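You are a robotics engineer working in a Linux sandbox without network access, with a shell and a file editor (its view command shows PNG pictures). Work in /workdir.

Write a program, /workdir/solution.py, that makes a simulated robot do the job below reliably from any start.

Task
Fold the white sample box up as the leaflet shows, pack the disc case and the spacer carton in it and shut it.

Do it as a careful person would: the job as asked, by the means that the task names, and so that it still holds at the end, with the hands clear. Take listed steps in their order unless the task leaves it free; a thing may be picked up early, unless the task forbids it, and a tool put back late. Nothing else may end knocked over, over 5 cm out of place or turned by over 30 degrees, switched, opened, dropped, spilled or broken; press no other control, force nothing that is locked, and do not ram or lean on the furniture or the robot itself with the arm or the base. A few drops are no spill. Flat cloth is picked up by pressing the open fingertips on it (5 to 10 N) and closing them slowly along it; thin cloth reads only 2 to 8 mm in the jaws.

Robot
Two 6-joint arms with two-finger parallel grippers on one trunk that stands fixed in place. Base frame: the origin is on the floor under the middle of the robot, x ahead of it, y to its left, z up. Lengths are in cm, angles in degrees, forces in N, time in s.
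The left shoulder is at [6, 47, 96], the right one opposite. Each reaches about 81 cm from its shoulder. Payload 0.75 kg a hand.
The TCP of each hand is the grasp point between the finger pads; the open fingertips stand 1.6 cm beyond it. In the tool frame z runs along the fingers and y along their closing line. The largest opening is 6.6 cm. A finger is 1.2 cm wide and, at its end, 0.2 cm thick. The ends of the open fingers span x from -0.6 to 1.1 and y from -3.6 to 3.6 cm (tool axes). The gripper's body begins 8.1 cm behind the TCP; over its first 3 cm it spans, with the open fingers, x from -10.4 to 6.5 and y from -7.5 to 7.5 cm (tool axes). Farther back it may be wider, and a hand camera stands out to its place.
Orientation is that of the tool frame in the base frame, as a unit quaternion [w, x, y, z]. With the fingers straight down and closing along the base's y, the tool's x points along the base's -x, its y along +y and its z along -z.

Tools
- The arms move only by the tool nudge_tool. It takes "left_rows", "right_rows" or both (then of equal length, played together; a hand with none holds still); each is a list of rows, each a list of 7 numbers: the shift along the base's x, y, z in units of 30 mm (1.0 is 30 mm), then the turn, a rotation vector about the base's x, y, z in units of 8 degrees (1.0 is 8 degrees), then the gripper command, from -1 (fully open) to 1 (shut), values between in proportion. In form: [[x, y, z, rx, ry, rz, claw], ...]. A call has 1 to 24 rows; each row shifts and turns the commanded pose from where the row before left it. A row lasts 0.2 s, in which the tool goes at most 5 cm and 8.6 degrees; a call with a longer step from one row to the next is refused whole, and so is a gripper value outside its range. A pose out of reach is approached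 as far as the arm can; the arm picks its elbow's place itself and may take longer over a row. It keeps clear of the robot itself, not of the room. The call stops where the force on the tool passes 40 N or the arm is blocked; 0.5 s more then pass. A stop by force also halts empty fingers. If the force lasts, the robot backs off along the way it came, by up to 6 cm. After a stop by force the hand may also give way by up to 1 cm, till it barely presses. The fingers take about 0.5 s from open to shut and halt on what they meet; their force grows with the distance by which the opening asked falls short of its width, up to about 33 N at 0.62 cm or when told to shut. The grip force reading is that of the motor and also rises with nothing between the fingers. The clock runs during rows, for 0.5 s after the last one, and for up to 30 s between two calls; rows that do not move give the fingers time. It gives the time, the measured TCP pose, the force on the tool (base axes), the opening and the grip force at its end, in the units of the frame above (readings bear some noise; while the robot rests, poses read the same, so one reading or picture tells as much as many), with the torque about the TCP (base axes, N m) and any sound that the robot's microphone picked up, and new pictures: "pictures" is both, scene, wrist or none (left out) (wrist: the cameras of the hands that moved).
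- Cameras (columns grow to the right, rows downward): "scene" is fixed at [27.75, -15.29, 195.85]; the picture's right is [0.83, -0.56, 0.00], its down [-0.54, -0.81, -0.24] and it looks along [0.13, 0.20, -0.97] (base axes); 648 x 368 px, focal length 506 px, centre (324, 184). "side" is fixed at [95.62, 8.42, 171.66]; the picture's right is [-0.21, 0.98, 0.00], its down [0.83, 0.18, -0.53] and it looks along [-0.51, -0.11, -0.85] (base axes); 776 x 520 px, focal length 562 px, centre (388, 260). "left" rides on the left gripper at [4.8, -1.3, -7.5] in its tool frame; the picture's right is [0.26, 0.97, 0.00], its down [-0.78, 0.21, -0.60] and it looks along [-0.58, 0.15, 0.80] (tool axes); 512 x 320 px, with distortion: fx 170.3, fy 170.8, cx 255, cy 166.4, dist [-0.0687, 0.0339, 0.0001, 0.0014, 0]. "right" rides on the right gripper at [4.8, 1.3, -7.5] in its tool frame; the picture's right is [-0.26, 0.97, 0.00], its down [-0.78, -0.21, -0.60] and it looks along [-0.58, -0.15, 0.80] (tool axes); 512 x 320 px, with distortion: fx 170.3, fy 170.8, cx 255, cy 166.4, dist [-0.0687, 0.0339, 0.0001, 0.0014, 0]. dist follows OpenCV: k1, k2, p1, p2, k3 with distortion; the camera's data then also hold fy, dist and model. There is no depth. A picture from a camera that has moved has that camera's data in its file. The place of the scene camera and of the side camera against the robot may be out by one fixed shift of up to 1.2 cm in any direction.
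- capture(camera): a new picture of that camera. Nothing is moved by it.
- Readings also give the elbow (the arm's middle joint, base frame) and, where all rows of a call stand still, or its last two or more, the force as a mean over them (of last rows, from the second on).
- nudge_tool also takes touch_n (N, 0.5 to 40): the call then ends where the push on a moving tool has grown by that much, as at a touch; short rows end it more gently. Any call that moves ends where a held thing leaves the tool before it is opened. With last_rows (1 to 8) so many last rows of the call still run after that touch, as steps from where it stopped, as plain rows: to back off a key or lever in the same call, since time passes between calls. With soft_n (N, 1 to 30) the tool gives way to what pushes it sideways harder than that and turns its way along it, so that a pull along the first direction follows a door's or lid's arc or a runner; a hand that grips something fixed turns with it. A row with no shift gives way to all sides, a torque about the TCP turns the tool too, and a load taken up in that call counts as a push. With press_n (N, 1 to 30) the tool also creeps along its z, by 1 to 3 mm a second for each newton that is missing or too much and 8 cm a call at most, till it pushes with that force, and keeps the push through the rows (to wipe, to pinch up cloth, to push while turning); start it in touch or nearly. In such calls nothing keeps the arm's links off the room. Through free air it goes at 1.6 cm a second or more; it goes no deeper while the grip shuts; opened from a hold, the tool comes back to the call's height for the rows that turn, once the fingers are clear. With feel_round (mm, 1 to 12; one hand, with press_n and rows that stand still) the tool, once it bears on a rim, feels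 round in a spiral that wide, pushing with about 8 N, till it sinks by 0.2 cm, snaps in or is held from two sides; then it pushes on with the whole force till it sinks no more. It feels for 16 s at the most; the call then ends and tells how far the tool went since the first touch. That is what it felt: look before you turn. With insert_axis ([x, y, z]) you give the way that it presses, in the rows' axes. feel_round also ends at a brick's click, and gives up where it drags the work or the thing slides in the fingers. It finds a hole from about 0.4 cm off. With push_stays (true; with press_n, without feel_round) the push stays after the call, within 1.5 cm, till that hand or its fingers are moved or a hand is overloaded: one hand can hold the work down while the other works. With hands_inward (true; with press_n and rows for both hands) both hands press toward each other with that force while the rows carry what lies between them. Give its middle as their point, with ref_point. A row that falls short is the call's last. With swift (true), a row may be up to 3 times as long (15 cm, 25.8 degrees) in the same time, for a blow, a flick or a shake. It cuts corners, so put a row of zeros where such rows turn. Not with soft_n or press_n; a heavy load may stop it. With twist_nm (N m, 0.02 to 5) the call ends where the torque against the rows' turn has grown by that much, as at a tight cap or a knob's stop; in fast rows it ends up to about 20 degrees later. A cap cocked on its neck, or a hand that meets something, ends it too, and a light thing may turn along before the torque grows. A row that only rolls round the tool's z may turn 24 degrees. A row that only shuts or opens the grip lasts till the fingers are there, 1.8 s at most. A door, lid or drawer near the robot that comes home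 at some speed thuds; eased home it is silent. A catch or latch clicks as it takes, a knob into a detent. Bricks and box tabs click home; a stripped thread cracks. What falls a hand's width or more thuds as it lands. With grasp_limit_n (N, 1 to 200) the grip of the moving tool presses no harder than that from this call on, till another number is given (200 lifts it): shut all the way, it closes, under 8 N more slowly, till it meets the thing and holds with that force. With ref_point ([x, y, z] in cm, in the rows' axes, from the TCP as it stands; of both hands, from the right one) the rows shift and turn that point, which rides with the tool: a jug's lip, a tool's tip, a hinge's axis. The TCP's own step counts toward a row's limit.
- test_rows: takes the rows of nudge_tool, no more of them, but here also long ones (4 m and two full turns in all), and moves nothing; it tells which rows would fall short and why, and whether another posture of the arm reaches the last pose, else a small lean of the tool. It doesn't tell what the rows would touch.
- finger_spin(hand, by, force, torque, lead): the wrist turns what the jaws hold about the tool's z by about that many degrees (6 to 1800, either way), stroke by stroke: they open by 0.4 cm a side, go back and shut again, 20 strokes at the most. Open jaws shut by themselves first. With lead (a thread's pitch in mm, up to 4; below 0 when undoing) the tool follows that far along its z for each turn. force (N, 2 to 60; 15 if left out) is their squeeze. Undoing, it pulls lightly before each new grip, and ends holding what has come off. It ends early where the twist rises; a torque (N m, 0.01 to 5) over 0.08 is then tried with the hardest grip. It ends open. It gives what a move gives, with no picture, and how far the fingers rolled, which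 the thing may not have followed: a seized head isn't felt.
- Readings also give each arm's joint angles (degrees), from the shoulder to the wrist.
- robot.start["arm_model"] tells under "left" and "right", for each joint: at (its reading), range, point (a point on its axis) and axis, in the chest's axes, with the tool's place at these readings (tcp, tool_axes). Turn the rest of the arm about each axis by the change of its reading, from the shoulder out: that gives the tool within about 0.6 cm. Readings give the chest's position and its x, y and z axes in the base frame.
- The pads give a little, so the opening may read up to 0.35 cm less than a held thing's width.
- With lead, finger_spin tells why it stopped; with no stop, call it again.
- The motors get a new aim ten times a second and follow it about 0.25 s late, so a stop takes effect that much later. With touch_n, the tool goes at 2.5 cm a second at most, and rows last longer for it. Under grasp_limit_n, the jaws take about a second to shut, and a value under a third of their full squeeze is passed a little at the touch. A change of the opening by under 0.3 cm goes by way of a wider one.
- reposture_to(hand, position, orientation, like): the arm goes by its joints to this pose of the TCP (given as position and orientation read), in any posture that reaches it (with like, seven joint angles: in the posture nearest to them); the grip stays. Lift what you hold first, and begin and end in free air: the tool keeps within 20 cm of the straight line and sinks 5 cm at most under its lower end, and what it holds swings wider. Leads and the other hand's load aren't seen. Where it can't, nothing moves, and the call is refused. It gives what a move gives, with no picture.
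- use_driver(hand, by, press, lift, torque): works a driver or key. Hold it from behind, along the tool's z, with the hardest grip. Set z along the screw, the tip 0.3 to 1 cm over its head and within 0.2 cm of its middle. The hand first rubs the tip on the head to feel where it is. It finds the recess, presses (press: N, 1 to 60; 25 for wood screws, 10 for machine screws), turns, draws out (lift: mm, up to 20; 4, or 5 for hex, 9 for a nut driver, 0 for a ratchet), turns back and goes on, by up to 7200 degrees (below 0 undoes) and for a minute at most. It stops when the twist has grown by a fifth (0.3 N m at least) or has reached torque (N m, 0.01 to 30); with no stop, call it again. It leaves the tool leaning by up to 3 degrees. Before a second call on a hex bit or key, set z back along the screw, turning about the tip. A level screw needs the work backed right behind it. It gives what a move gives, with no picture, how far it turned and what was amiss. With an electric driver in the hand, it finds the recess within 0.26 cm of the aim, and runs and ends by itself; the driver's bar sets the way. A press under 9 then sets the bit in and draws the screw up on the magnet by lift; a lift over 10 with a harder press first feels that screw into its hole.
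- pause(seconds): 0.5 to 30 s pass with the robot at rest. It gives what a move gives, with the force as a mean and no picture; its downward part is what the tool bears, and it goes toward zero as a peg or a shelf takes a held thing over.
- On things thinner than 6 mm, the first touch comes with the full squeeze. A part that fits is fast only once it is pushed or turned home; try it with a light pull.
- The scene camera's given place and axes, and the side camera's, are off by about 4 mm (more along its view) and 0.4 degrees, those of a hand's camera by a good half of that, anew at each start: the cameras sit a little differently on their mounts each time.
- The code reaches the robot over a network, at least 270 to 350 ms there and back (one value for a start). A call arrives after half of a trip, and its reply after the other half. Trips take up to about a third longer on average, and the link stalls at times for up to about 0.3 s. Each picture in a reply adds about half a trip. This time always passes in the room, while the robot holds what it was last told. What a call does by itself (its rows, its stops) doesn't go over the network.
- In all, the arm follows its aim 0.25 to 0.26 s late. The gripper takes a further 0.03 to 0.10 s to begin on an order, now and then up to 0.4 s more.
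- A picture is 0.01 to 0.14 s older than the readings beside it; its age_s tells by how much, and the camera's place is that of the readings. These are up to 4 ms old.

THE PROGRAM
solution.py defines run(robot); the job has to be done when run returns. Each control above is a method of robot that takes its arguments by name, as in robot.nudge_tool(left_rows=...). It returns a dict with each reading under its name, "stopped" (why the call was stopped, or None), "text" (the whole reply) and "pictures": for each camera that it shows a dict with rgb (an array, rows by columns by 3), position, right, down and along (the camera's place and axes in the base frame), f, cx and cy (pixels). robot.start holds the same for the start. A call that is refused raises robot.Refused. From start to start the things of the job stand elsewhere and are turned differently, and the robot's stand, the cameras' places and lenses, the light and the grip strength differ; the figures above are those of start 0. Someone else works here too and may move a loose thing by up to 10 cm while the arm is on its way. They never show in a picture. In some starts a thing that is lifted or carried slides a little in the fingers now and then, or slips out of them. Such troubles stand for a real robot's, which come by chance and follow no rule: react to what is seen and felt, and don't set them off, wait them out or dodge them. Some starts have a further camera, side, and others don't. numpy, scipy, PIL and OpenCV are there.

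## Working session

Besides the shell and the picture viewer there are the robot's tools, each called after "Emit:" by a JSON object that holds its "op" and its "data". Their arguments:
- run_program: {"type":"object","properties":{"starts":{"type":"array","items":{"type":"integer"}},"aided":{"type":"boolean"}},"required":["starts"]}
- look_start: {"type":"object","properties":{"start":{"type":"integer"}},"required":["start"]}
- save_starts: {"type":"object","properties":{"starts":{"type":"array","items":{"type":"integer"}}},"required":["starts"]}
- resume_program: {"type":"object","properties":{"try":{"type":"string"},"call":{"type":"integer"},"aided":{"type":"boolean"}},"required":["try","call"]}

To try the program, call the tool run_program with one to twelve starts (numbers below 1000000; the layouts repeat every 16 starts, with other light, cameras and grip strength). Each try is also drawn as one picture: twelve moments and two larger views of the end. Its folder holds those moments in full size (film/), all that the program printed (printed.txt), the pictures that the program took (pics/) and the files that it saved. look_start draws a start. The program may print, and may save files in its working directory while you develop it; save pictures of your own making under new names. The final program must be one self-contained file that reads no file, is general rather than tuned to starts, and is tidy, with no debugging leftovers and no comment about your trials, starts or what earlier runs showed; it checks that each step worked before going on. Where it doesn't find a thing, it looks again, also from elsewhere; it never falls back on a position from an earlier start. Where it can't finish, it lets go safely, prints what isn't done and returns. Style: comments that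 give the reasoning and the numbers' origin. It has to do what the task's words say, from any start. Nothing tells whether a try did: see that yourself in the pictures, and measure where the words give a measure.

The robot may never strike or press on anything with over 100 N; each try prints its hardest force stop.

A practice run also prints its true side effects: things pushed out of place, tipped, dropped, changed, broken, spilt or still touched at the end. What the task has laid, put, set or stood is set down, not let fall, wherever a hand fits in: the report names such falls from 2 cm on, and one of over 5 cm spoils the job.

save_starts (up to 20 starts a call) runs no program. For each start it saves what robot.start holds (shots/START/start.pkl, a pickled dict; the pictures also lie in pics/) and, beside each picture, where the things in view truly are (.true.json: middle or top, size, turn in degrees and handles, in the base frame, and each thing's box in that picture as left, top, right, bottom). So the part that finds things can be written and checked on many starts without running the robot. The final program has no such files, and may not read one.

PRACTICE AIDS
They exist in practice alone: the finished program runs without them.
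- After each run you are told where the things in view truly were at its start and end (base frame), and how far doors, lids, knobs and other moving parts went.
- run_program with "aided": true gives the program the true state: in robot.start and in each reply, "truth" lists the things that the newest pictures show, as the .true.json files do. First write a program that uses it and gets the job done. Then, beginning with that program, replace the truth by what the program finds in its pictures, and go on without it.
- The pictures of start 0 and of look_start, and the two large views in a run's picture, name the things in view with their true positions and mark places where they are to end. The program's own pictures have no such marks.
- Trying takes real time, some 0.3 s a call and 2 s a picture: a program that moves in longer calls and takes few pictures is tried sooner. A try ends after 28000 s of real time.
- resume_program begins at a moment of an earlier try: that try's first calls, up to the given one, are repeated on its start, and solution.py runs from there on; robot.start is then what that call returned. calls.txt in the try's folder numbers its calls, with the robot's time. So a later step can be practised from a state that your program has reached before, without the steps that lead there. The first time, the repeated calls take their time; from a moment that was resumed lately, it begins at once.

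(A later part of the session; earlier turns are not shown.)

```bash
cd /workdir; ls; wc -l src/* dev/*.py; cat src/a_base.py src/b_arm.py src/c_box.py
```

```text
dev
pics
runs
shots
solution.py
src
start0
    59 src/a_base.py
   138 src/b_arm.py
   125 src/c_box.py
   321 src/d_vision.py
    91 src/e_rig.py
   172 src/f_plan.py
   140 src/g_ways.py
   300 src/h_fold.py
    57 dev/ba.py
    42 dev/common.py
    77 dev/devlib.py
    15 dev/e.py
    37 dev/fake.py
    23 dev/fit.py
    22 dev/fit2.py
    13 dev/fit3.py
    11 dev/fit4.py
    21 dev/geom.py
     9 dev/head.py
    22 dev/kin.py
    74 dev/lib0.py
    12 dev/mont.py
    28 dev/probe.py
    61 dev/ratchet.py
    12 dev/rect.py
    17 dev/rect2.py
    34 dev/rock.py
    20 dev/t1.py
    50 dev/t2.py
     6 dev/t3.py
    15 dev/t4.py
    19 dev/t5.py
    63 dev/t6.py
     9 dev/t7.py
    15 dev/t8.py
    15 dev/tips.py
    68 dev/vis0.py
  2213 total
"""Folds the white sample box, packs the disc case and the spacer carton, and shuts the lid.

Units are cm, N and degrees, except for joint angles and filter states (radians).
"""
import cv2
import numpy as np
from scipy.ndimage import gaussian_filter1d, map_coordinates
from scipy.spatial.distance import cdist
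from scipy.spatial.transform import Rotation

EX, EY, EZ = np.eye(3)
HANDS = ("left", "right")


class Failed(Exception):
    """A step that could not be done; its text is printed at the end."""


class Stopped(Failed):
    """The robot ended a move by itself."""


def vec(*values):
    return np.array(values, float)


def unit(v):
    v = np.asarray(v, float)
    return v / np.linalg.norm(v)


def turn(rotvec):
    """Rotation matrix of a rotation vector in radians."""
    return cv2.Rodrigues(np.asarray(rotvec, float))[0]


def rot(axis, degrees):
    return turn(unit(axis) * np.radians(degrees))


def rotvec(matrix):
    return Rotation.from_matrix(matrix).as_rotvec()


def cross(a, b):
    """Like np.cross for arrays of 3-vectors, but several times faster on small ones."""
    return a[..., [1, 2, 0]] * b[..., [2, 0, 1]] - a[..., [2, 0, 1]] * b[..., [1, 2, 0]]


def frame(z, y):
    """Tool axes with the fingers along z and their closing line as near to y as may be."""
    z = unit(z)
    y = unit(np.asarray(y, float) - z * np.dot(y, z))
    return np.array([cross(y, z), y, z]).T


def wrap(degrees):
    return (degrees + 180) % 360 - 180


# ---------------------------------------------------------------- the arms

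JOINTS = [0, 1, 3, 4, 5, 6]     # the third of the seven readings belongs to no joint
TIP = vec(0.37, 0, 1.6)         # midway between the fingertips, from the TCP; x as the pictures show it
OPEN = 6.6
# Joint stiffness in N cm per radian, measured as motor torque over (aim - reading).
STIFFNESS = vec(8600, 26500, 22700, 2000, 10000, 1000)


class Arm:
    """Kinematics of one arm, and the aim that its motors were last given.

    A pose is that of the point midway between the fingertips. With all readings at zero the arm
    points straight up, and its joints turn about z, y, y, z, y, z.
    """

    def __init__(self, name, start):
        model = start["arm_model"][name]
        home, axes, points = (np.array(model[k], float)[JOINTS] for k in ("at", "axis", "point"))
        self.name = name
        self.sense = np.sign(axes[0, 2])            # the left arm is the mirror image of the right
        self.shoulder = points[1] + start["chest position"]
        self.upper = (points[2] - points[1]) @ rot(EZ, self.sense * home[0]) @ rot(EY, home[1]) * [1, 0, 1]
        self.forearm = np.linalg.norm(points[4] - points[2])
        self.hand = TIP + EZ * np.linalg.norm(model["tcp"] - points[4])
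        self.limits = np.radians(model["range"])[JOINTS]
        self.error = np.zeros(6)     # true joint angles minus read ones, as the cameras tell
        self.trim = np.zeros((2, 6))  # what the feed-forward has missed, going down and going up
        self.heading = np.zeros(6)   # per joint, -1..1: the side on which friction is being met
        self.came = np.zeros(6)      # the heading with which the last move ended
        self.opening = OPEN          # as asked
        self.load = np.zeros(3)      # force that the hand is asked to exert
        self.read(start)
        self.goal = self.q.copy()    # joint readings that the arm is meant to have
        self.aim = None              # unknown until the first absolute move

    def links(self, q):
        """Pose, and the direction of and a point on each joint's axis."""
        up = self.sense * EZ
        R, p = np.eye(3), self.shoulder
        axes, points = np.empty((6, 3)), np.empty((6, 3))
        for i, (axis, link) in enumerate(((up, 0), (EY, self.upper), (EY, EZ * self.forearm), (up, 0), (EY, 0),
                                          (up, self.hand))):
            axes[i], points[i] = R @ axis, p
            R = R @ turn(axis * q[i])
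            p = p + R @ (link * np.ones(3))
        return p, R, axes, points

    def fk(self, q):
        p, R, axes, points = self.links(q)
        return p, R, np.vstack([cross(axes, p - points).T, axes.T])

    def ik(self, p, R):
        """Joint angles for one pose or an array of them, elbow up and wrist pitched forward.

        Also the elbow's place, and by how much the arm could reach farther (below 0: too far).
        """
        x, y, z = np.moveaxis(p - R @ self.hand - self.shoulder, -1, 0)
        out, upper, slant = np.hypot(x, y), np.linalg.norm(self.upper), np.arctan2(self.upper[0], self.upper[2])
        cosine = np.clip((out ** 2 + z ** 2 - upper ** 2 - self.forearm ** 2) / (2 * upper * self.forearm), -1, 1)
        waist, bend = np.arctan2(y, x), np.arccos(cosine)
        lift = np.arctan2(out, z) - np.arctan2(self.forearm * np.sin(bend), upper + self.forearm * cosine)

        def heading(pitch):
            return np.stack([np.cos(waist) * np.sin(pitch), np.sin(waist) * np.sin(pitch), np.cos(pitch)], -1)

        ahead, under = heading(lift + bend), heading(lift + bend + np.pi / 2)
        M = np.stack([under, cross(ahead, under), ahead], -2) @ R
        roll, spin = np.arctan2(M[..., 1, 2], M[..., 0, 2]), np.arctan2(M[..., 2, 1], -M[..., 2, 0])
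        q = np.stack([waist * self.sense, lift - slant, bend + slant, roll * self.sense,
                      np.arccos(np.clip(M[..., 2, 2], -1, 1)), spin * self.sense], -1)
        return q, self.shoulder + upper * heading(lift), upper + self.forearm - np.hypot(out, z)

    def read(self, reply):
        """The joint readings are rounded to 0.1 degree (1 mm); the pose readings are finer."""
        w, x, y, z = reply[self.name + "_orientation"]
        R = Rotation.from_quat([x, y, z, w]).as_matrix()
        p = np.array(reply[self.name + "_position"]) + R @ TIP
        q = np.radians(reply[self.name + "_joint angles"])[JOINTS]
        p1, R1, J = self.fk(q)
        weight = vec(1, 1, 1, 10, 10, 10)
        J = J * weight[:, None]
        self.q = q + np.linalg.solve(J.T @ J + np.eye(6), J.T @ (np.r_[p - p1, rotvec(R @ R1.T)] * weight))
        self.gap = reply[self.name + "_opening"]
        self.force = np.array(reply[self.name + "_force"], float)

    def pose(self):
        """Where the fingertips truly are, as far as is known."""
        return self.fk(self.q + self.error)[:2]

    def target(self):
        return self.fk(self.goal + self.error)[:2]

    def slack(self, q):
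        """Sag and friction of each joint, as the angle by which the aim has to lead.

        Fitted to free moves; the shoulder's share grows with the lever of the hand's weight.
        """
        p, R, axes, points = self.links(q)
        lever = cross(axes[1], p - 13.6 * R[:, 2] - points[1])[2] / 50
        sag = vec(0, 0.47 + 1.73 * lever, -0.35, 0, 0, 0)
        friction = vec(0.12, 0.17 + 0.76 * abs(lever), 0.5, 0.25, 0.3, 0.25)
        return np.radians(sag), np.radians(friction)

    @staticmethod
    def sides(heading):
        return np.array([1 - heading, 1 + heading]) / 2

    def aim_for(self, q, load):
        sag, friction = self.slack(q)
        push = self.fk(q)[2][:3].T @ load / STIFFNESS
        return self.fk(q + sag + friction * self.heading + push + (self.trim * self.sides(self.heading)).sum(0))[:2]

    def learn(self):
        """After a move in free air: adjusts the feed-forward by what the arm has missed."""
        miss = self.goal - self.q
        self.trim = np.clip(self.trim + 0.7 * miss * self.sides(self.came) * np.abs(self.came), -0.02, 0.02)

    def rows_to(self, q, opening, load):
        """Rows (mostly one) that lead the aim to where the arm comes to rest at readings q."""
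        self.heading = np.clip(self.heading + (q - self.goal) / np.radians(0.08), -1, 1)
        self.goal, self.opening, self.load = q, opening, load
        (p0, R0), (p1, R1) = self.aim, self.aim_for(q, load)
        self.aim = p1, R1
        shift = (p1 - R1 @ TIP) - (p0 - R0 @ TIP)
        spin = np.degrees(rotvec(R1 @ R0.T))
        n = int(max(np.linalg.norm(shift) / 4.9, np.linalg.norm(spin) / 8.5)) + 1
        claw = float(np.clip(1 - 2 * opening / OPEN, -1, 1))
        return [[*map(float, shift / 3 / n), *map(float, spin / 8 / n), claw]] * n

    def rows_to_rest(self):
        """A joint whose aim stays at the edge of its friction creeps on by 1 mm a second. So
        the aim waits one row for the arm to arrive and then returns to the middle."""
        rows = self.rows_to(self.goal, self.opening, self.load)
        self.came, self.heading = self.heading, np.zeros(6)
        return rows + self.rows_to(self.goal, self.opening, self.load)


# ---------------------------------------------------------------- the box

CARD = 0.3      # thickness of the board; every hinge lies in its middle
TABLE = 74.0


def make_panels():
    """The blank lying flat: name -> (parent, point on the hinge, outward direction, outline).

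    The box frame has its origin on the table under the floor's middle, y toward the lid and x
    toward the right side. The sizes were measured in close pictures of the blank.
    """
    def both(half):
        return half + [(-x, y) for x, y in half[::-1]]

    panels = {
        "floor": (None, (0, 0), (0, 0), both([(9.15, -9.15), (9.15, 9.15)])),
        "front": ("floor", (0, -9.15), (0, -1), both([(9.25, -14.24), (9.25, -9.15)])),
        "top": ("front", (0, -14.24), (0, -1), both([(8.89, -14.93), (8.89, -14.24)])),
        "inner": ("top", (0, -14.93), (0, -1), both([(3.2, -19.87), (3.2, -20.16), (6.85, -20.16), (6.85, -19.87),
                                                     (8.61, -19.87), (8.89, -14.93)])),
        "back": ("floor", (0, 9.15), (0, 1), both([(9.2, 9.15), (9.2, 14.27)])),
        "lid": ("back", (0, 14.27), (0, 1), both([(8.68, 14.27), (8.68, 31.52)])),
        "tuck": ("lid", (0, 31.52), (0, 1), both([(8.24, 31.52), (7.05, 35.83)])),
    }
    for name, s in (("right", 1), ("left", -1)):
        def mirrored(outline, t=1):
            return [(s * x, t * y) for x, y in outline][::s * t]

        panels[name + " side"] = ("floor", (s * 9.15, 0), (s, 0),
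                                  mirrored([(9.15, -8.8), (14.26, -8.8), (14.26, 8.8), (9.15, 8.8)]))
        for end, t, tip in (("front", -1, 14.83), ("back", 1, 14.67)):
            panels[f"{name} {end} ear"] = (name + " side", (s * 11.7, t * 8.8), (0, t), mirrored(
                [(9.5, 8.8), (14.07, 8.8), (14.07, tip - 2), (13.07, tip), (9.5, tip)], t))
        panels[name + " wing"] = ("lid", (s * 8.68, 23), (s, 0), mirrored(
            [(8.68, 14.8), (9.94, 15.22), (11.12, 16.33), (12.07, 17.75), (13.0, 19.59), (13.0, 29.21), (8.68, 30.93)]))
    return {name: (parent, vec(*hinge, CARD / 2), vec(*out, 0), np.array(outline, float))
            for name, (parent, hinge, out, outline) in panels.items()}


PANELS = make_panels()
NAMES = list(PANELS)
HINGES = NAMES[1:]


def fold(angles):
    """For each panel, the rotation and shift from flat coordinates to the box frame."""
    placed = {"floor": (np.eye(3), np.zeros(3))}
    for name in HINGES:
        parent, hinge, out, _ = PANELS[name]
        R0, t0 = placed[parent]
        R = R0 @ rot(cross(out, EZ), angles.get(name, 0))
        placed[name] = R, R0 @ hinge + t0 - R @ hinge
    return placed


def chain(name):
    """The hinges between a panel and the floor."""
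    return [] if name == "floor" else [name] + chain(PANELS[name][0])


def make_marks(spacing=0.45):
    """Points along what a picture shows of the box: the cut edges, and dark lines on the inner
    face. Each has its panel, its place on the flat blank, its normal, and for a line the hinge
    that has to lie flat for it to show (floor: none)."""
    lines = []
    for name, (parent, hinge, out, outline) in PANELS.items():
        joints = [PANELS[n] for n in HINGES if n == name or PANELS[n][0] == name]
        for a, b in zip(outline, np.roll(outline, -1, 0)):
            creased = [max(abs((e - at[:2]) @ way[:2]) for e in (a, b)) < 0.02 for _, at, way, _ in joints]
            if not any(creased):
                lines.append((name, a, b, None))
            elif name not in ("top", "inner") and abs((a - hinge[:2]) @ out[:2]) < 0.02 and parent:
                lines.append((name, a + 0.05 * (b - a), b + 0.05 * (a - b), name))
    lines += [("floor", vec(s * 3.4, -8.5), vec(s * 6.7, -8.5), "floor") for s in (1, -1)]     # the slots
    rows = []
    for name, a, b, crease in lines:
        length = np.linalg.norm(b - a)
        n = int(length / spacing / (2 if crease in HINGES else 1)) * (length > 1.2)
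        rows += [(NAMES.index(name), NAMES.index(crease) if crease else -1, *(a + (b - a) * (k + 0.5) / n), CARD / 2,
                  (b - a)[1] / length, (a - b)[0] / length, 0) for k in range(n)]
    rows = np.array(rows)
    return rows[:, 0].astype(int), rows[:, 1].astype(int), rows[:, 2:5], rows[:, 5:8]


MARK_PANEL, MARK_CREASE, MARK_POINT, MARK_NORMAL = make_marks()


def marks(placed):
    """Where the marks are when the panels are so placed, and the axes of each mark's panel."""
    R, t = (np.array([placed[name][i] for name in NAMES])[MARK_PANEL] for i in (0, 1))
    return np.einsum("nij,nj->ni", R, MARK_POINT) + t, R


def standing(angles):
    """Points on the edges that stand clear of the table, in the box frame."""
    points = marks(fold(angles))[0]
    return points[points[:, 2] > 1]


def inside(outline, xy):
    """Which of the points lie in the polygon."""
    a, b = outline, np.roll(outline, -1, 0)
    x, y = xy[:, :1], xy[:, 1:2]
    spans = (a[:, 1] > y) != (b[:, 1] > y)
    at = a[:, 0] + (y - a[:, 1]) * (b[:, 0] - a[:, 0]) / (b[:, 1] - a[:, 1] + 1e-12)
    return (spans & (x < at)).sum(1) % 2 == 1


def first_hit(placed, eye, points):
    """For rays from eye through points: the nearest panel met (-1: none) and how far along."""
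    hit, reach = np.full(len(points), -1), np.full(len(points), np.inf)
    for index, name in enumerate(NAMES):
        R, t = placed[name]
        e, d = (eye - t) @ R, (points - eye) @ R
        outline = PANELS[name][3]
        for face in (0, CARD):
            s = (face - e[2]) / (d[:, 2] + 1e-12)
            xy = e[:2] + s[:, None] * d[:, :2]
            near = np.flatnonzero((s > 0) & (s < reach) & (xy > outline.min(0)).all(1) & (xy < outline.max(0)).all(1))
            near = near[inside(outline, xy[near])]
            hit[near], reach[near] = index, s[near]
    return hit, reach
```

```bash
cd /workdir; cat src/d_vision.py src/e_rig.py
```

```text
# ---------------------------------------------------------------- seeing

class View:
    """One picture with its camera's data; R and p are the camera's axes and place."""

    def __init__(self, name, picture):
        self.name = name
        self.rgb = np.asarray(picture["rgb"], np.float32)
        self.given = np.array([picture[k] for k in ("right", "down", "along")], float).T, vec(*picture["position"])
        self.R, self.p = self.given
        self.focal = vec(picture["f"], picture.get("fy", picture["f"]))
        self.centre = vec(picture["cx"], picture["cy"])
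        self.dist = picture.get("dist", np.zeros(5))
        # Blue sets white board off best against brown wood. The robot is nearly black.
        blue = cv2.GaussianBlur(self.rgb[..., 2], (0, 0), 0.7)
        self.white = np.percentile(blue, 95)
        self.blue = blue
        smooth = cv2.GaussianBlur(self.rgb, (0, 0), 1)
        dark = smooth.max(2) + 1.5 * (smooth[..., 0] - smooth[..., 2]).clip(0) < 0.36 * self.white
        self.dark = cv2.dilate(dark.astype(np.uint8), np.ones((5, 5)))

    def pixels(self, points):
        local = (points - self.p) @ self.R
        x, y = (np.clip(local[..., i] / np.maximum(local[..., 2], 0.1), -3, 3) for i in (0, 1))
        k1, k2, p1, p2, k3 = self.dist
        r2 = x * x + y * y
        s = 1 + r2 * (k1 + r2 * (k2 + r2 * k3))
        bent = x * s + 2 * p1 * x * y + p2 * (r2 + 2 * x * x), y * s + p1 * (r2 + 2 * y * y) + 2 * p2 * x * y
        return np.stack(bent, -1) * self.focal + self.centre

    def shows(self, uv, margin=3):
        return (uv > margin).all(-1) & (uv < vec(*self.rgb.shape[1::-1]) - 1 - margin).all(-1)

    def sample(self, image, uv, order=1):
        return map_coordinates(image, [uv[..., 1], uv[..., 0]], order=order, mode="nearest")


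def make_finger_outline():
    """Points on the open fingers' outline near their tips, as the hand's camera sees it: place
    (from the point between the tips), direction of the edge, and a point inside that finger."""
    rows = []
    for s in (1, -1):
        for start, way in (((0.48, 3.54, 0), (0.44, 0.78, -2)), ((0.48, 3.3, 0), (-0.8, 0, 0)),
                           ((-0.48, 3.3, 0), (-0.87, 0.22, -2.5))):
            start, way = vec(*start) * [1, s, 1], vec(*way) * [1, s, 1]
            rows += [(start + k * way, unit(way), vec(0, 3.7 * s, -1)) for k in np.linspace(0.2, 1, 7)]
    return np.array(rows).transpose(1, 0, 2)


FINGER_OUTLINE = make_finger_outline()


class Tracker:
    """A Kalman filter over the box, its hinges, the arms' joint errors and the cameras' mounts.

    It is fed with the distances between the edges of the modelled box and those in a picture.
    """

    STEP = 0.5      # px between the samples across an edge

    def __init__(self, arms):
        self.arms = arms
        degree = np.radians(1)
        self.play = vec(0.15, 0.15, 0.2, 0.5, 0.5, 0.6) * degree
        spreads = {"box": vec(1, 1, 0.3, 3 * degree), "hinges": np.full(len(HINGES), 0.2 * degree)}
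        for hand in HANDS:
            spreads[hand + " zero"] = vec(1.5, 1, 1.5, 3.5, 3, 3) * degree
            spreads[hand + " play"] = self.play
            spreads[hand] = np.r_[[0.25] * 3, [0.2 * degree] * 3]
        for camera in ("scene", "side"):
            spreads[camera] = np.r_[[0.7] * 3, [0.3 * degree] * 3]
        ends = np.cumsum([len(s) for s in spreads.values()])
        self.at = {name: slice(end - len(s), end) for (name, s), end in zip(spreads.items(), ends)}
        self.P = np.diag(np.concatenate(list(spreads.values())) ** 2)
        self.x = np.zeros(len(self.P))
        self.x[2] = TABLE
        self.seen_at = {hand: arms[hand].q.copy() for hand in HANDS}
        self.rng = np.random.default_rng(0)

    # -- what is believed

    def box(self):
        """Axes and origin of the box frame."""
        return turn(EZ * self.x[3]), self.x[:3].copy()

    def angles(self):
        return dict(zip(HINGES, np.degrees(self.x[self.at["hinges"]])))

    def index(self, hinge):
        return self.at["hinges"].start + HINGES.index(hinge)

    def placed(self, angles=None):
        """For each panel, the rotation and shift from flat coordinates to the base frame."""
        B, c = self.box()
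        return {name: (B @ R, B @ t + c) for name, (R, t) in fold({**self.angles(), **(angles or {})}).items()}

    def expect(self, hinge, angle, spread):
        i = self.index(hinge)
        self.P[i, :] = self.P[:, i] = 0
        self.x[i], self.P[i, i] = np.radians(angle), np.radians(spread) ** 2

    def put(self, B, c):
        self.x[:2], self.x[3] = c[:2], np.arctan2(B[1, 0], B[0, 0])

    def disturb(self, shift, spin):
        """The box may have slid by about this much."""
        self.P[[0, 1, 3], [0, 1, 3]] += vec(shift, shift, np.radians(spin)) ** 2

    def age(self, hand, least=0.0):
        """The play in the joints is taken up anew as an arm moves or is loaded."""
        q, part = self.arms[hand].q, self.at[hand + " play"]
        keep = np.exp(-np.degrees(np.linalg.norm(q - self.seen_at[hand])) / 60 - least)
        self.seen_at[hand] = q.copy()
        self.x[part] *= keep
        self.P[part, :] *= keep
        self.P[:, part] *= keep
        self.P[part, part] += np.diag(self.play ** 2 * (1 - keep ** 2))
        self.publish()

    def publish(self):
        for hand in HANDS:
            self.arms[hand].error = self.x[self.at[hand + " zero"]] + self.x[self.at[hand + " play"]]

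    # -- measuring

    def aim(self, view):
        """Puts the view's camera where it is believed to be.

        Returns the twists (turn, shift at the origin) by which each state moves the camera.
        """
        twists = np.zeros((len(self.x), 6))
        R, p = view.given
        if view.name in HANDS:
            arm = self.arms[view.name]
            p0, R0 = arm.links(arm.q)[:2]
            p1, R1, axes, points = arm.links(arm.q + arm.error)
            R, p = R1 @ R0.T @ R, p1 + R1 @ R0.T @ (p - p0)
            for part in (" zero", " play"):
                twists[self.at[view.name + part]] = np.hstack([axes, cross(points, axes)])
        mount = self.x[self.at[view.name]]
        view.R, view.p = R @ turn(mount[3:]), p + R @ mount[:3]
        twists[self.at[view.name]] = np.block([[np.zeros((3, 3)), R.T], [R.T, cross(view.p, R.T)]])
        return twists

    def outline(self, view, placed):
        """The visible marks: place, pixel, normal in the picture, panel, px per cm across them,
        and their kind (0: an edge before the table, 1: before another panel, 2: a dark line)."""
        X, R = marks(placed)
        out, up = np.einsum("nij,nj->ni", R, MARK_NORMAL), R[:, :, 2]
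        # The cut faces are brown, so the white ends at the rim of the face turned to the camera.
        facing = ((view.p - X) * up).sum(1)
        X = X + up * (CARD / 2 * np.sign(facing))[:, None]
        uv = view.pixels(X)
        tangent = view.pixels(X + 0.05 * cross(up, out)) - uv
        normal = tangent[:, ::-1] * [1, -1] / (np.linalg.norm(tangent, axis=1)[:, None] + 1e-9)
        scale = ((view.pixels(X + 0.05 * out) - uv) * normal).sum(1) / 0.05
        normal, scale = normal * np.sign(scale)[:, None], np.abs(scale)
        line, distance = MARK_CREASE >= 0, np.linalg.norm(X - view.p, axis=1)
        flat = np.r_[True, np.abs(self.x[self.at["hinges"]]) < 0.1][MARK_CREASE]
        keep = np.flatnonzero(view.shows(uv) & ((X - view.p) @ view.R[:, 2] > 2) & (scale > 0.7)
                              & (np.abs(facing) > 0.1 * distance) & (~line | flat & (facing > 0) & (scale > 3.5)))
        margin = out[keep] * np.minimum(2.5 / scale[keep], 1.5)[:, None]
        within, beside = ((first_hit(placed, view.p, X[keep] + s * margin)[1] - 1) * distance[keep] for s in (-0.6, 1))
        free = (within > -0.3) & (beside > np.where(line[keep], -0.3, 0.6))
        keep, kind = keep[free], np.where(line[keep], 2, np.isfinite(beside))[free]
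        return X[keep], uv[keep], normal[keep], MARK_PANEL[keep], scale[keep], kind

    def gradients(self, view, twists, placed, X, uv, normal, panel):
        """How far each state moves each point across its edge, in px."""
        g = np.stack([((view.pixels(X + 0.01 * e) - uv) * normal).sum(1) / 0.01 for e in np.eye(3)], 1)
        lever = np.hstack([cross(X, g), g])
        J = -lever @ twists.T
        J[:, :3] += g
        J[:, 3] += lever @ np.r_[EZ, cross(self.x[:3], EZ)]
        for name in HINGES:
            _, hinge, out, _ = PANELS[name]
            R, t = placed[name]
            axis = R @ cross(out, EZ)
            moved = np.isin(panel, [i for i, other in enumerate(NAMES) if name in chain(other)])
            J[:, self.index(name)] = moved * (lever @ np.r_[axis, cross(R @ hinge + t, axis)])
        return J

    def profiles(self, view, uv, normal, scale, kind, radius):
        """How clearly (1: well) each mark shows at each offset across it, out to radius px."""
        offsets = np.arange(-radius - 6, radius + 6.1, self.STEP)
        grid = uv[:, None] + normal[:, None] * offsets[:, None]
        along = normal[:, None, ::-1] * [1, -1]
        shade = sum(view.sample(view.blue, grid + k * along) for k in (-1.5, 0, 1.5)) / 3
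        level = cv2.dilate(shade, np.ones((1, 13))) + 0.1 * view.white
        slope = -np.gradient(shade, self.STEP, axis=1) / level
        # Against wood the board is brighter by half or more; against board only shading differs.
        strength = np.where(kind[:, None] == 0, np.maximum(slope, 0) / 0.09, np.abs(slope) / 0.04)
        for i in np.flatnonzero(kind == 2):     # a crease is 0.5 cm wide and about a tenth darker
            width = np.clip(0.17 * scale[i], 1, 3) / self.STEP
            strength[i] = np.maximum(gaussian_filter1d(shade[i], width, order=2), 0) * width ** 2 / level[i] / 0.02
        dark = (view.sample(view.dark, grid, 0) > 0) & (kind[:, None] < 2)
        strength[dark | ~view.shows(grid, 1)] = 0
        return offsets[12:-12], strength[:, 12:-12]

    def search(self, J, offsets, strength, root, prior):
        """The shift of the state, within its uncertainty, that lays most points on edges."""
        U, size, Vt = np.linalg.svd(J @ root, full_matrices=False)
        n = max(1, min(8, int((size > 0.5 * len(J) ** 0.5).sum())))
        moves, best = U[:, :n] * size[:n], np.zeros(n)
        rows = np.arange(len(J))
        for scale in (1.3, 0.6, 0.3, 0.15):
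            blur = max(1.0, 0.22 * scale * size[0] / len(J) ** 0.5) / self.STEP
            field = cv2.dilate(np.minimum(strength, 1), np.ones((1, int(blur) | 1)))
            field = cv2.GaussianBlur(field, (2 * int(2 * blur) + 1, 1), blur)
            tries = best + scale * self.rng.standard_normal((1200, n))
            tries[0] = best
            at = np.rint((tries @ moves.T - offsets[0]) / self.STEP).astype(int).clip(0, len(offsets) - 1)
            score = field[rows, at].sum(1) - 0.3 * ((tries + Vt[:n] @ prior) ** 2).sum(1)
            best = tries[score.argmax()]
        return Vt[:n].T @ best

    def find_fingers(self, view):
        """Tells where a hand's camera sits, from the outline of the open fingers in its picture."""
        arm, part = self.arms[view.name], self.at[view.name]
        if np.trace(self.P[part, part][:3, :3]) < 0.07 ** 2:
            return
        self.aim(view)
        p, R = arm.pose()
        X, along, core = (a @ R.T for a in FINGER_OUTLINE)
        X, shift = X + p, np.zeros(3)
        image = cv2.GaussianBlur(view.rgb.max(2), (0, 0), 0.6)
        for radius in (10, 7, 4, 2.5, 2):
            uv = view.pixels(X - view.R @ shift)
            normal = (view.pixels(X - view.R @ shift + 0.05 * along) - uv)[:, ::-1] * [1, -1]
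            normal *= (np.sign(((uv - view.pixels(core + p - view.R @ shift)) * normal).sum(1))
                       / np.linalg.norm(normal, axis=1))[:, None]
            offsets = np.arange(-radius, radius + 0.1, 0.25)
            slope = np.gradient(view.sample(image, uv[:, None] + normal[:, None] * offsets[:, None], 3), axis=1)
            miss, found = offsets[slope.argmax(1)], slope.max(1) > 0.02 * view.white
            J = np.stack([((view.pixels(X - view.R @ (shift + 0.01 * e)) - uv) * normal).sum(1) / 0.01 for e in np.eye(3)], 1)
            step = np.zeros(3)
            for _ in range(4):
                weight = found / (1 + ((miss - J @ step) / (radius / 5)) ** 2)
                H = J.T @ (J * weight[:, None]) + 4 * np.eye(3)
                step = np.linalg.solve(H, J.T @ (weight * miss))
            shift += step
        if (found & (np.abs(miss - J @ step) < 0.7)).mean() > 0.8:
            rows = np.eye(len(self.x))[part][:3]
            gain = self.P @ rows.T @ np.linalg.inv(rows @ self.P @ rows.T + np.linalg.inv(H) + 0.02 ** 2 * np.eye(3))
            self.x += gain @ shift
            self.P -= gain @ rows @ self.P
            self.publish()

    def update(self, view):
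        """Fits the model to a picture. Returns the share of the expected edge points that were
        found, and their number; a fit that finds too few changes nothing."""
        if view.name in HANDS:
            self.age(view.name, 0.15)
        start = self.x.copy()
        values, vectors = np.linalg.eigh(self.P)
        root = vectors * np.sqrt(np.maximum(values, 0))
        z = np.zeros(len(start))        # the change of the state, in standard deviations
        for radius in (None, None, 6, 4, 3, 2.5):
            twists, placed = self.aim(view), self.placed()
            X, uv, normal, panel, scale, kind = self.outline(view, placed)
            if len(X) < 15:
                found = np.zeros(0, bool)
                break
            J = self.gradients(view, twists, placed, X, uv, normal, panel)
            A = J @ root
            if radius is None:
                spread = np.linalg.norm(A, axis=1).mean()
                if spread > 1.2:
                    offsets, strength = self.profiles(view, uv, normal, scale, kind, int(min(70, 4 * spread + 4)))
                    z = z + self.search(J, offsets, strength, root, z)
            else:
                offsets, strength = self.profiles(view, uv, normal, scale, kind, radius)
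                rows = np.arange(len(X))
                peak = (strength * np.exp(-0.5 * (offsets / radius) ** 2)).argmax(1).clip(1, len(offsets) - 2)
                for _ in range(2):
                    peak = (peak - 1 + strength[rows[:, None], peak[:, None] + [-1, 0, 1]].argmax(1)).clip(1, len(offsets) - 2)
                a, b, c = (strength[rows, peak + k] for k in (-1, 0, 1))
                found = (b > 0.35) & (b >= a) & (b >= c) & (a > 0) & (c > 0)
                miss = offsets[peak] + self.STEP * 0.5 * (a - c) / np.minimum(a - 2 * b + c, -1e-9) * found
                step = np.zeros(len(z))
                for _ in range(5):
                    # Neighbouring points share their errors, so each counts as 1 px uncertain.
                    weight = found * np.minimum(b, 1) * np.where(kind == 0, 1, 0.4) / (1 + ((miss - A @ step) / (radius / 4)) ** 2)
                    H = A.T @ (A * weight[:, None]) + np.eye(len(z))
                    step = np.linalg.solve(H, A.T @ (weight * miss) - z)
                z = z + step
                found &= np.abs(miss - A @ step) < 1.2
            self.x = start + root @ z
            self.publish()
        clear = view.sample(view.dark, uv, 0) == 0
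        share = found.sum() / max(1, clear.sum())
        self.last = uv, found, z
        if found.sum() < 20 or share < 0.45:
            self.x = start
            self.publish()
            self.aim(view)
            return 0.0, int(found.sum())
        self.P = root @ np.linalg.solve(H, root.T)
        self.aim(view)
        return share, int(found.sum())


    def support(self, view, hinge, angle):
        """How well the edges that a hinge carries show where they would be at this angle."""
        _, uv, normal, panel, scale, kind = self.outline(view, self.placed({hinge: angle}))
        part = np.isin(panel, [i for i, name in enumerate(NAMES) if hinge in chain(name)]) & (view.sample(view.dark, uv, 0) == 0)
        if not part.any():
            return 0.0
        offsets, strength = self.profiles(view, uv[part], normal[part], scale[part], kind[part], 3)
        return ((np.minimum(strength, 1) * np.exp(-0.5 * (offsets / 2.5) ** 2)).max(1) - 0.4).sum()

    def scan(self, view, hinge, guess, spread):
        """A fit only finds edges near where they are expected. This tries a hinge's other angles."""
        now = self.angles()[hinge]
        angles = np.r_[now, np.arange(max(guess - 5 * spread, -20), min(guess + 5 * spread, 125), 1.5)]
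        scores = np.array([self.support(view, hinge, a) for a in angles]) - 0.5 * ((angles - guess) / spread) ** 2
        self.scanned = angles, scores
        if scores.max() > scores[0] + 3 and abs(angles[scores.argmax()] - now) > 3:
            self.expect(hinge, angles[scores.argmax()], 2)
            self.update(view)

# ---------------------------------------------------------------- moving

class Rig:
    """Both arms, the cameras and the tracker."""

    def __init__(self, robot):
        self.robot = robot
        self.arms = {hand: Arm(hand, robot.start) for hand in HANDS}
        self.tracker = Tracker(self.arms)
        self.reply = robot.start

    def take(self, reply):
        self.reply = reply
        for hand, arm in self.arms.items():
            arm.read(reply)
            self.tracker.age(hand)

    def swing(self, hand, q):
        """Goes by the joints to readings q. This also makes the aim known again."""
        arm = self.arms[hand]
        arm.heading = np.sign(q - arm.q)
        arm.goal, arm.load = q, np.zeros(3)
        arm.aim = p, R = arm.aim_for(q, arm.load)
        x, y, z, w = Rotation.from_matrix(R).as_quat().tolist()
        self.take(self.robot.reposture_to(hand=hand, position=(p - R @ TIP).tolist(), orientation=[w, x, y, z],
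                                          like=np.insert(np.degrees(q), 2, 0).tolist()))

    def rows(self, hand, way, step=2.0):
        """Rows along waypoints (place, axes, opening, load); None keeps a value as it is."""
        arm, rows = self.arms[hand], []
        for point in way:
            now = (*arm.target(), arm.opening, arm.load)
            p, R, opening, load = (b if a is None else a for a, b in zip([*point] + [None] * 4, now))
            spin = rotvec(R @ now[1].T)
            n = int(max(np.linalg.norm(p - now[0]) / step, np.degrees(np.linalg.norm(spin)) / min(7, 3.5 * step))) + 1
            for s in np.arange(1, n + 1) / n:
                q, _, spare = arm.ik(now[0] + s * (p - now[0]), turn(s * spin) @ now[1])
                q = arm.goal + (q - arm.error - arm.goal + np.pi) % (2 * np.pi) - np.pi
                if spare < 0:
                    raise Failed("a pose is out of the %s arm's reach" % hand)
                rows += arm.rows_to(q, now[2] + s * (opening - now[2]), now[3] + s * (load - now[3]))
        return rows + arm.rows_to_rest()

    def play(self, rows, **options):
        """Plays rows for one or both hands; the shorter list is filled with standing rows."""
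        n = max(len(r) for r in rows.values())
        rows = {hand: r + [[0] * 6 + r[-1][6:]] * (n - len(r)) for hand, r in rows.items()}
        for i in range(0, n, 24):
            self.take(self.robot.nudge_tool(**{hand + "_rows": r[i:i + 24] for hand, r in rows.items()}, **options))
            if self.reply["stopped"]:
                for hand in rows:
                    self.arms[hand].aim = None
                raise Stopped(self.reply["stopped"])

    def withdraw(self, hand, opening=None):
        """Lifts a hand by 7 cm from wherever it is; this needs no knowledge of its aim."""
        arm = self.arms[hand]
        arm.opening = min(OPEN, arm.gap + 1) if opening is None else opening
        claw = float(1 - 2 * arm.opening / OPEN)
        for _ in range(3):
            before = arm.pose()[0][2]
            self.take(self.robot.nudge_tool(**{hand + "_rows": [[0, 0, z, 0, 0, 0, claw] for z in (0.1, 0.1, 0.2, 0.3, 0.5, 0.6, 0.6, 0.6)]}))
            if arm.pose()[0][2] > before + 5:
                break
        self.swing(hand, arm.q)

    def move(self, hand, *way, step=2.0, **options):
        self.play({hand: self.rows(hand, way, step)}, **options)

    def settle(self, hand, p=None, R=None, within=0.13):
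        """Brings a hand in free air to rest at its target."""
        arm = self.arms[hand]
        p0, R0 = arm.target()
        p, R = p0 if p is None else p, R0 if R is None else R
        if np.linalg.norm(p - p0) > 0.02 or np.linalg.norm(R - R0) > 0.002:
            self.move(hand, (p, R))
        for _ in range(3):
            if np.linalg.norm(arm.pose()[0] - p) < within:
                break
            arm.learn()
            arm.goal = arm.q.copy()
            self.move(hand, (p, R))

    def look(self, camera):
        view = View(camera, self.robot.capture(camera=camera)["pictures"][camera])
        if camera in HANDS and self.arms[camera].gap > OPEN - 0.05 and not self.arms[camera].load.any():
            self.tracker.find_fingers(view)
        self.fit = self.tracker.update(view)
        return view
```

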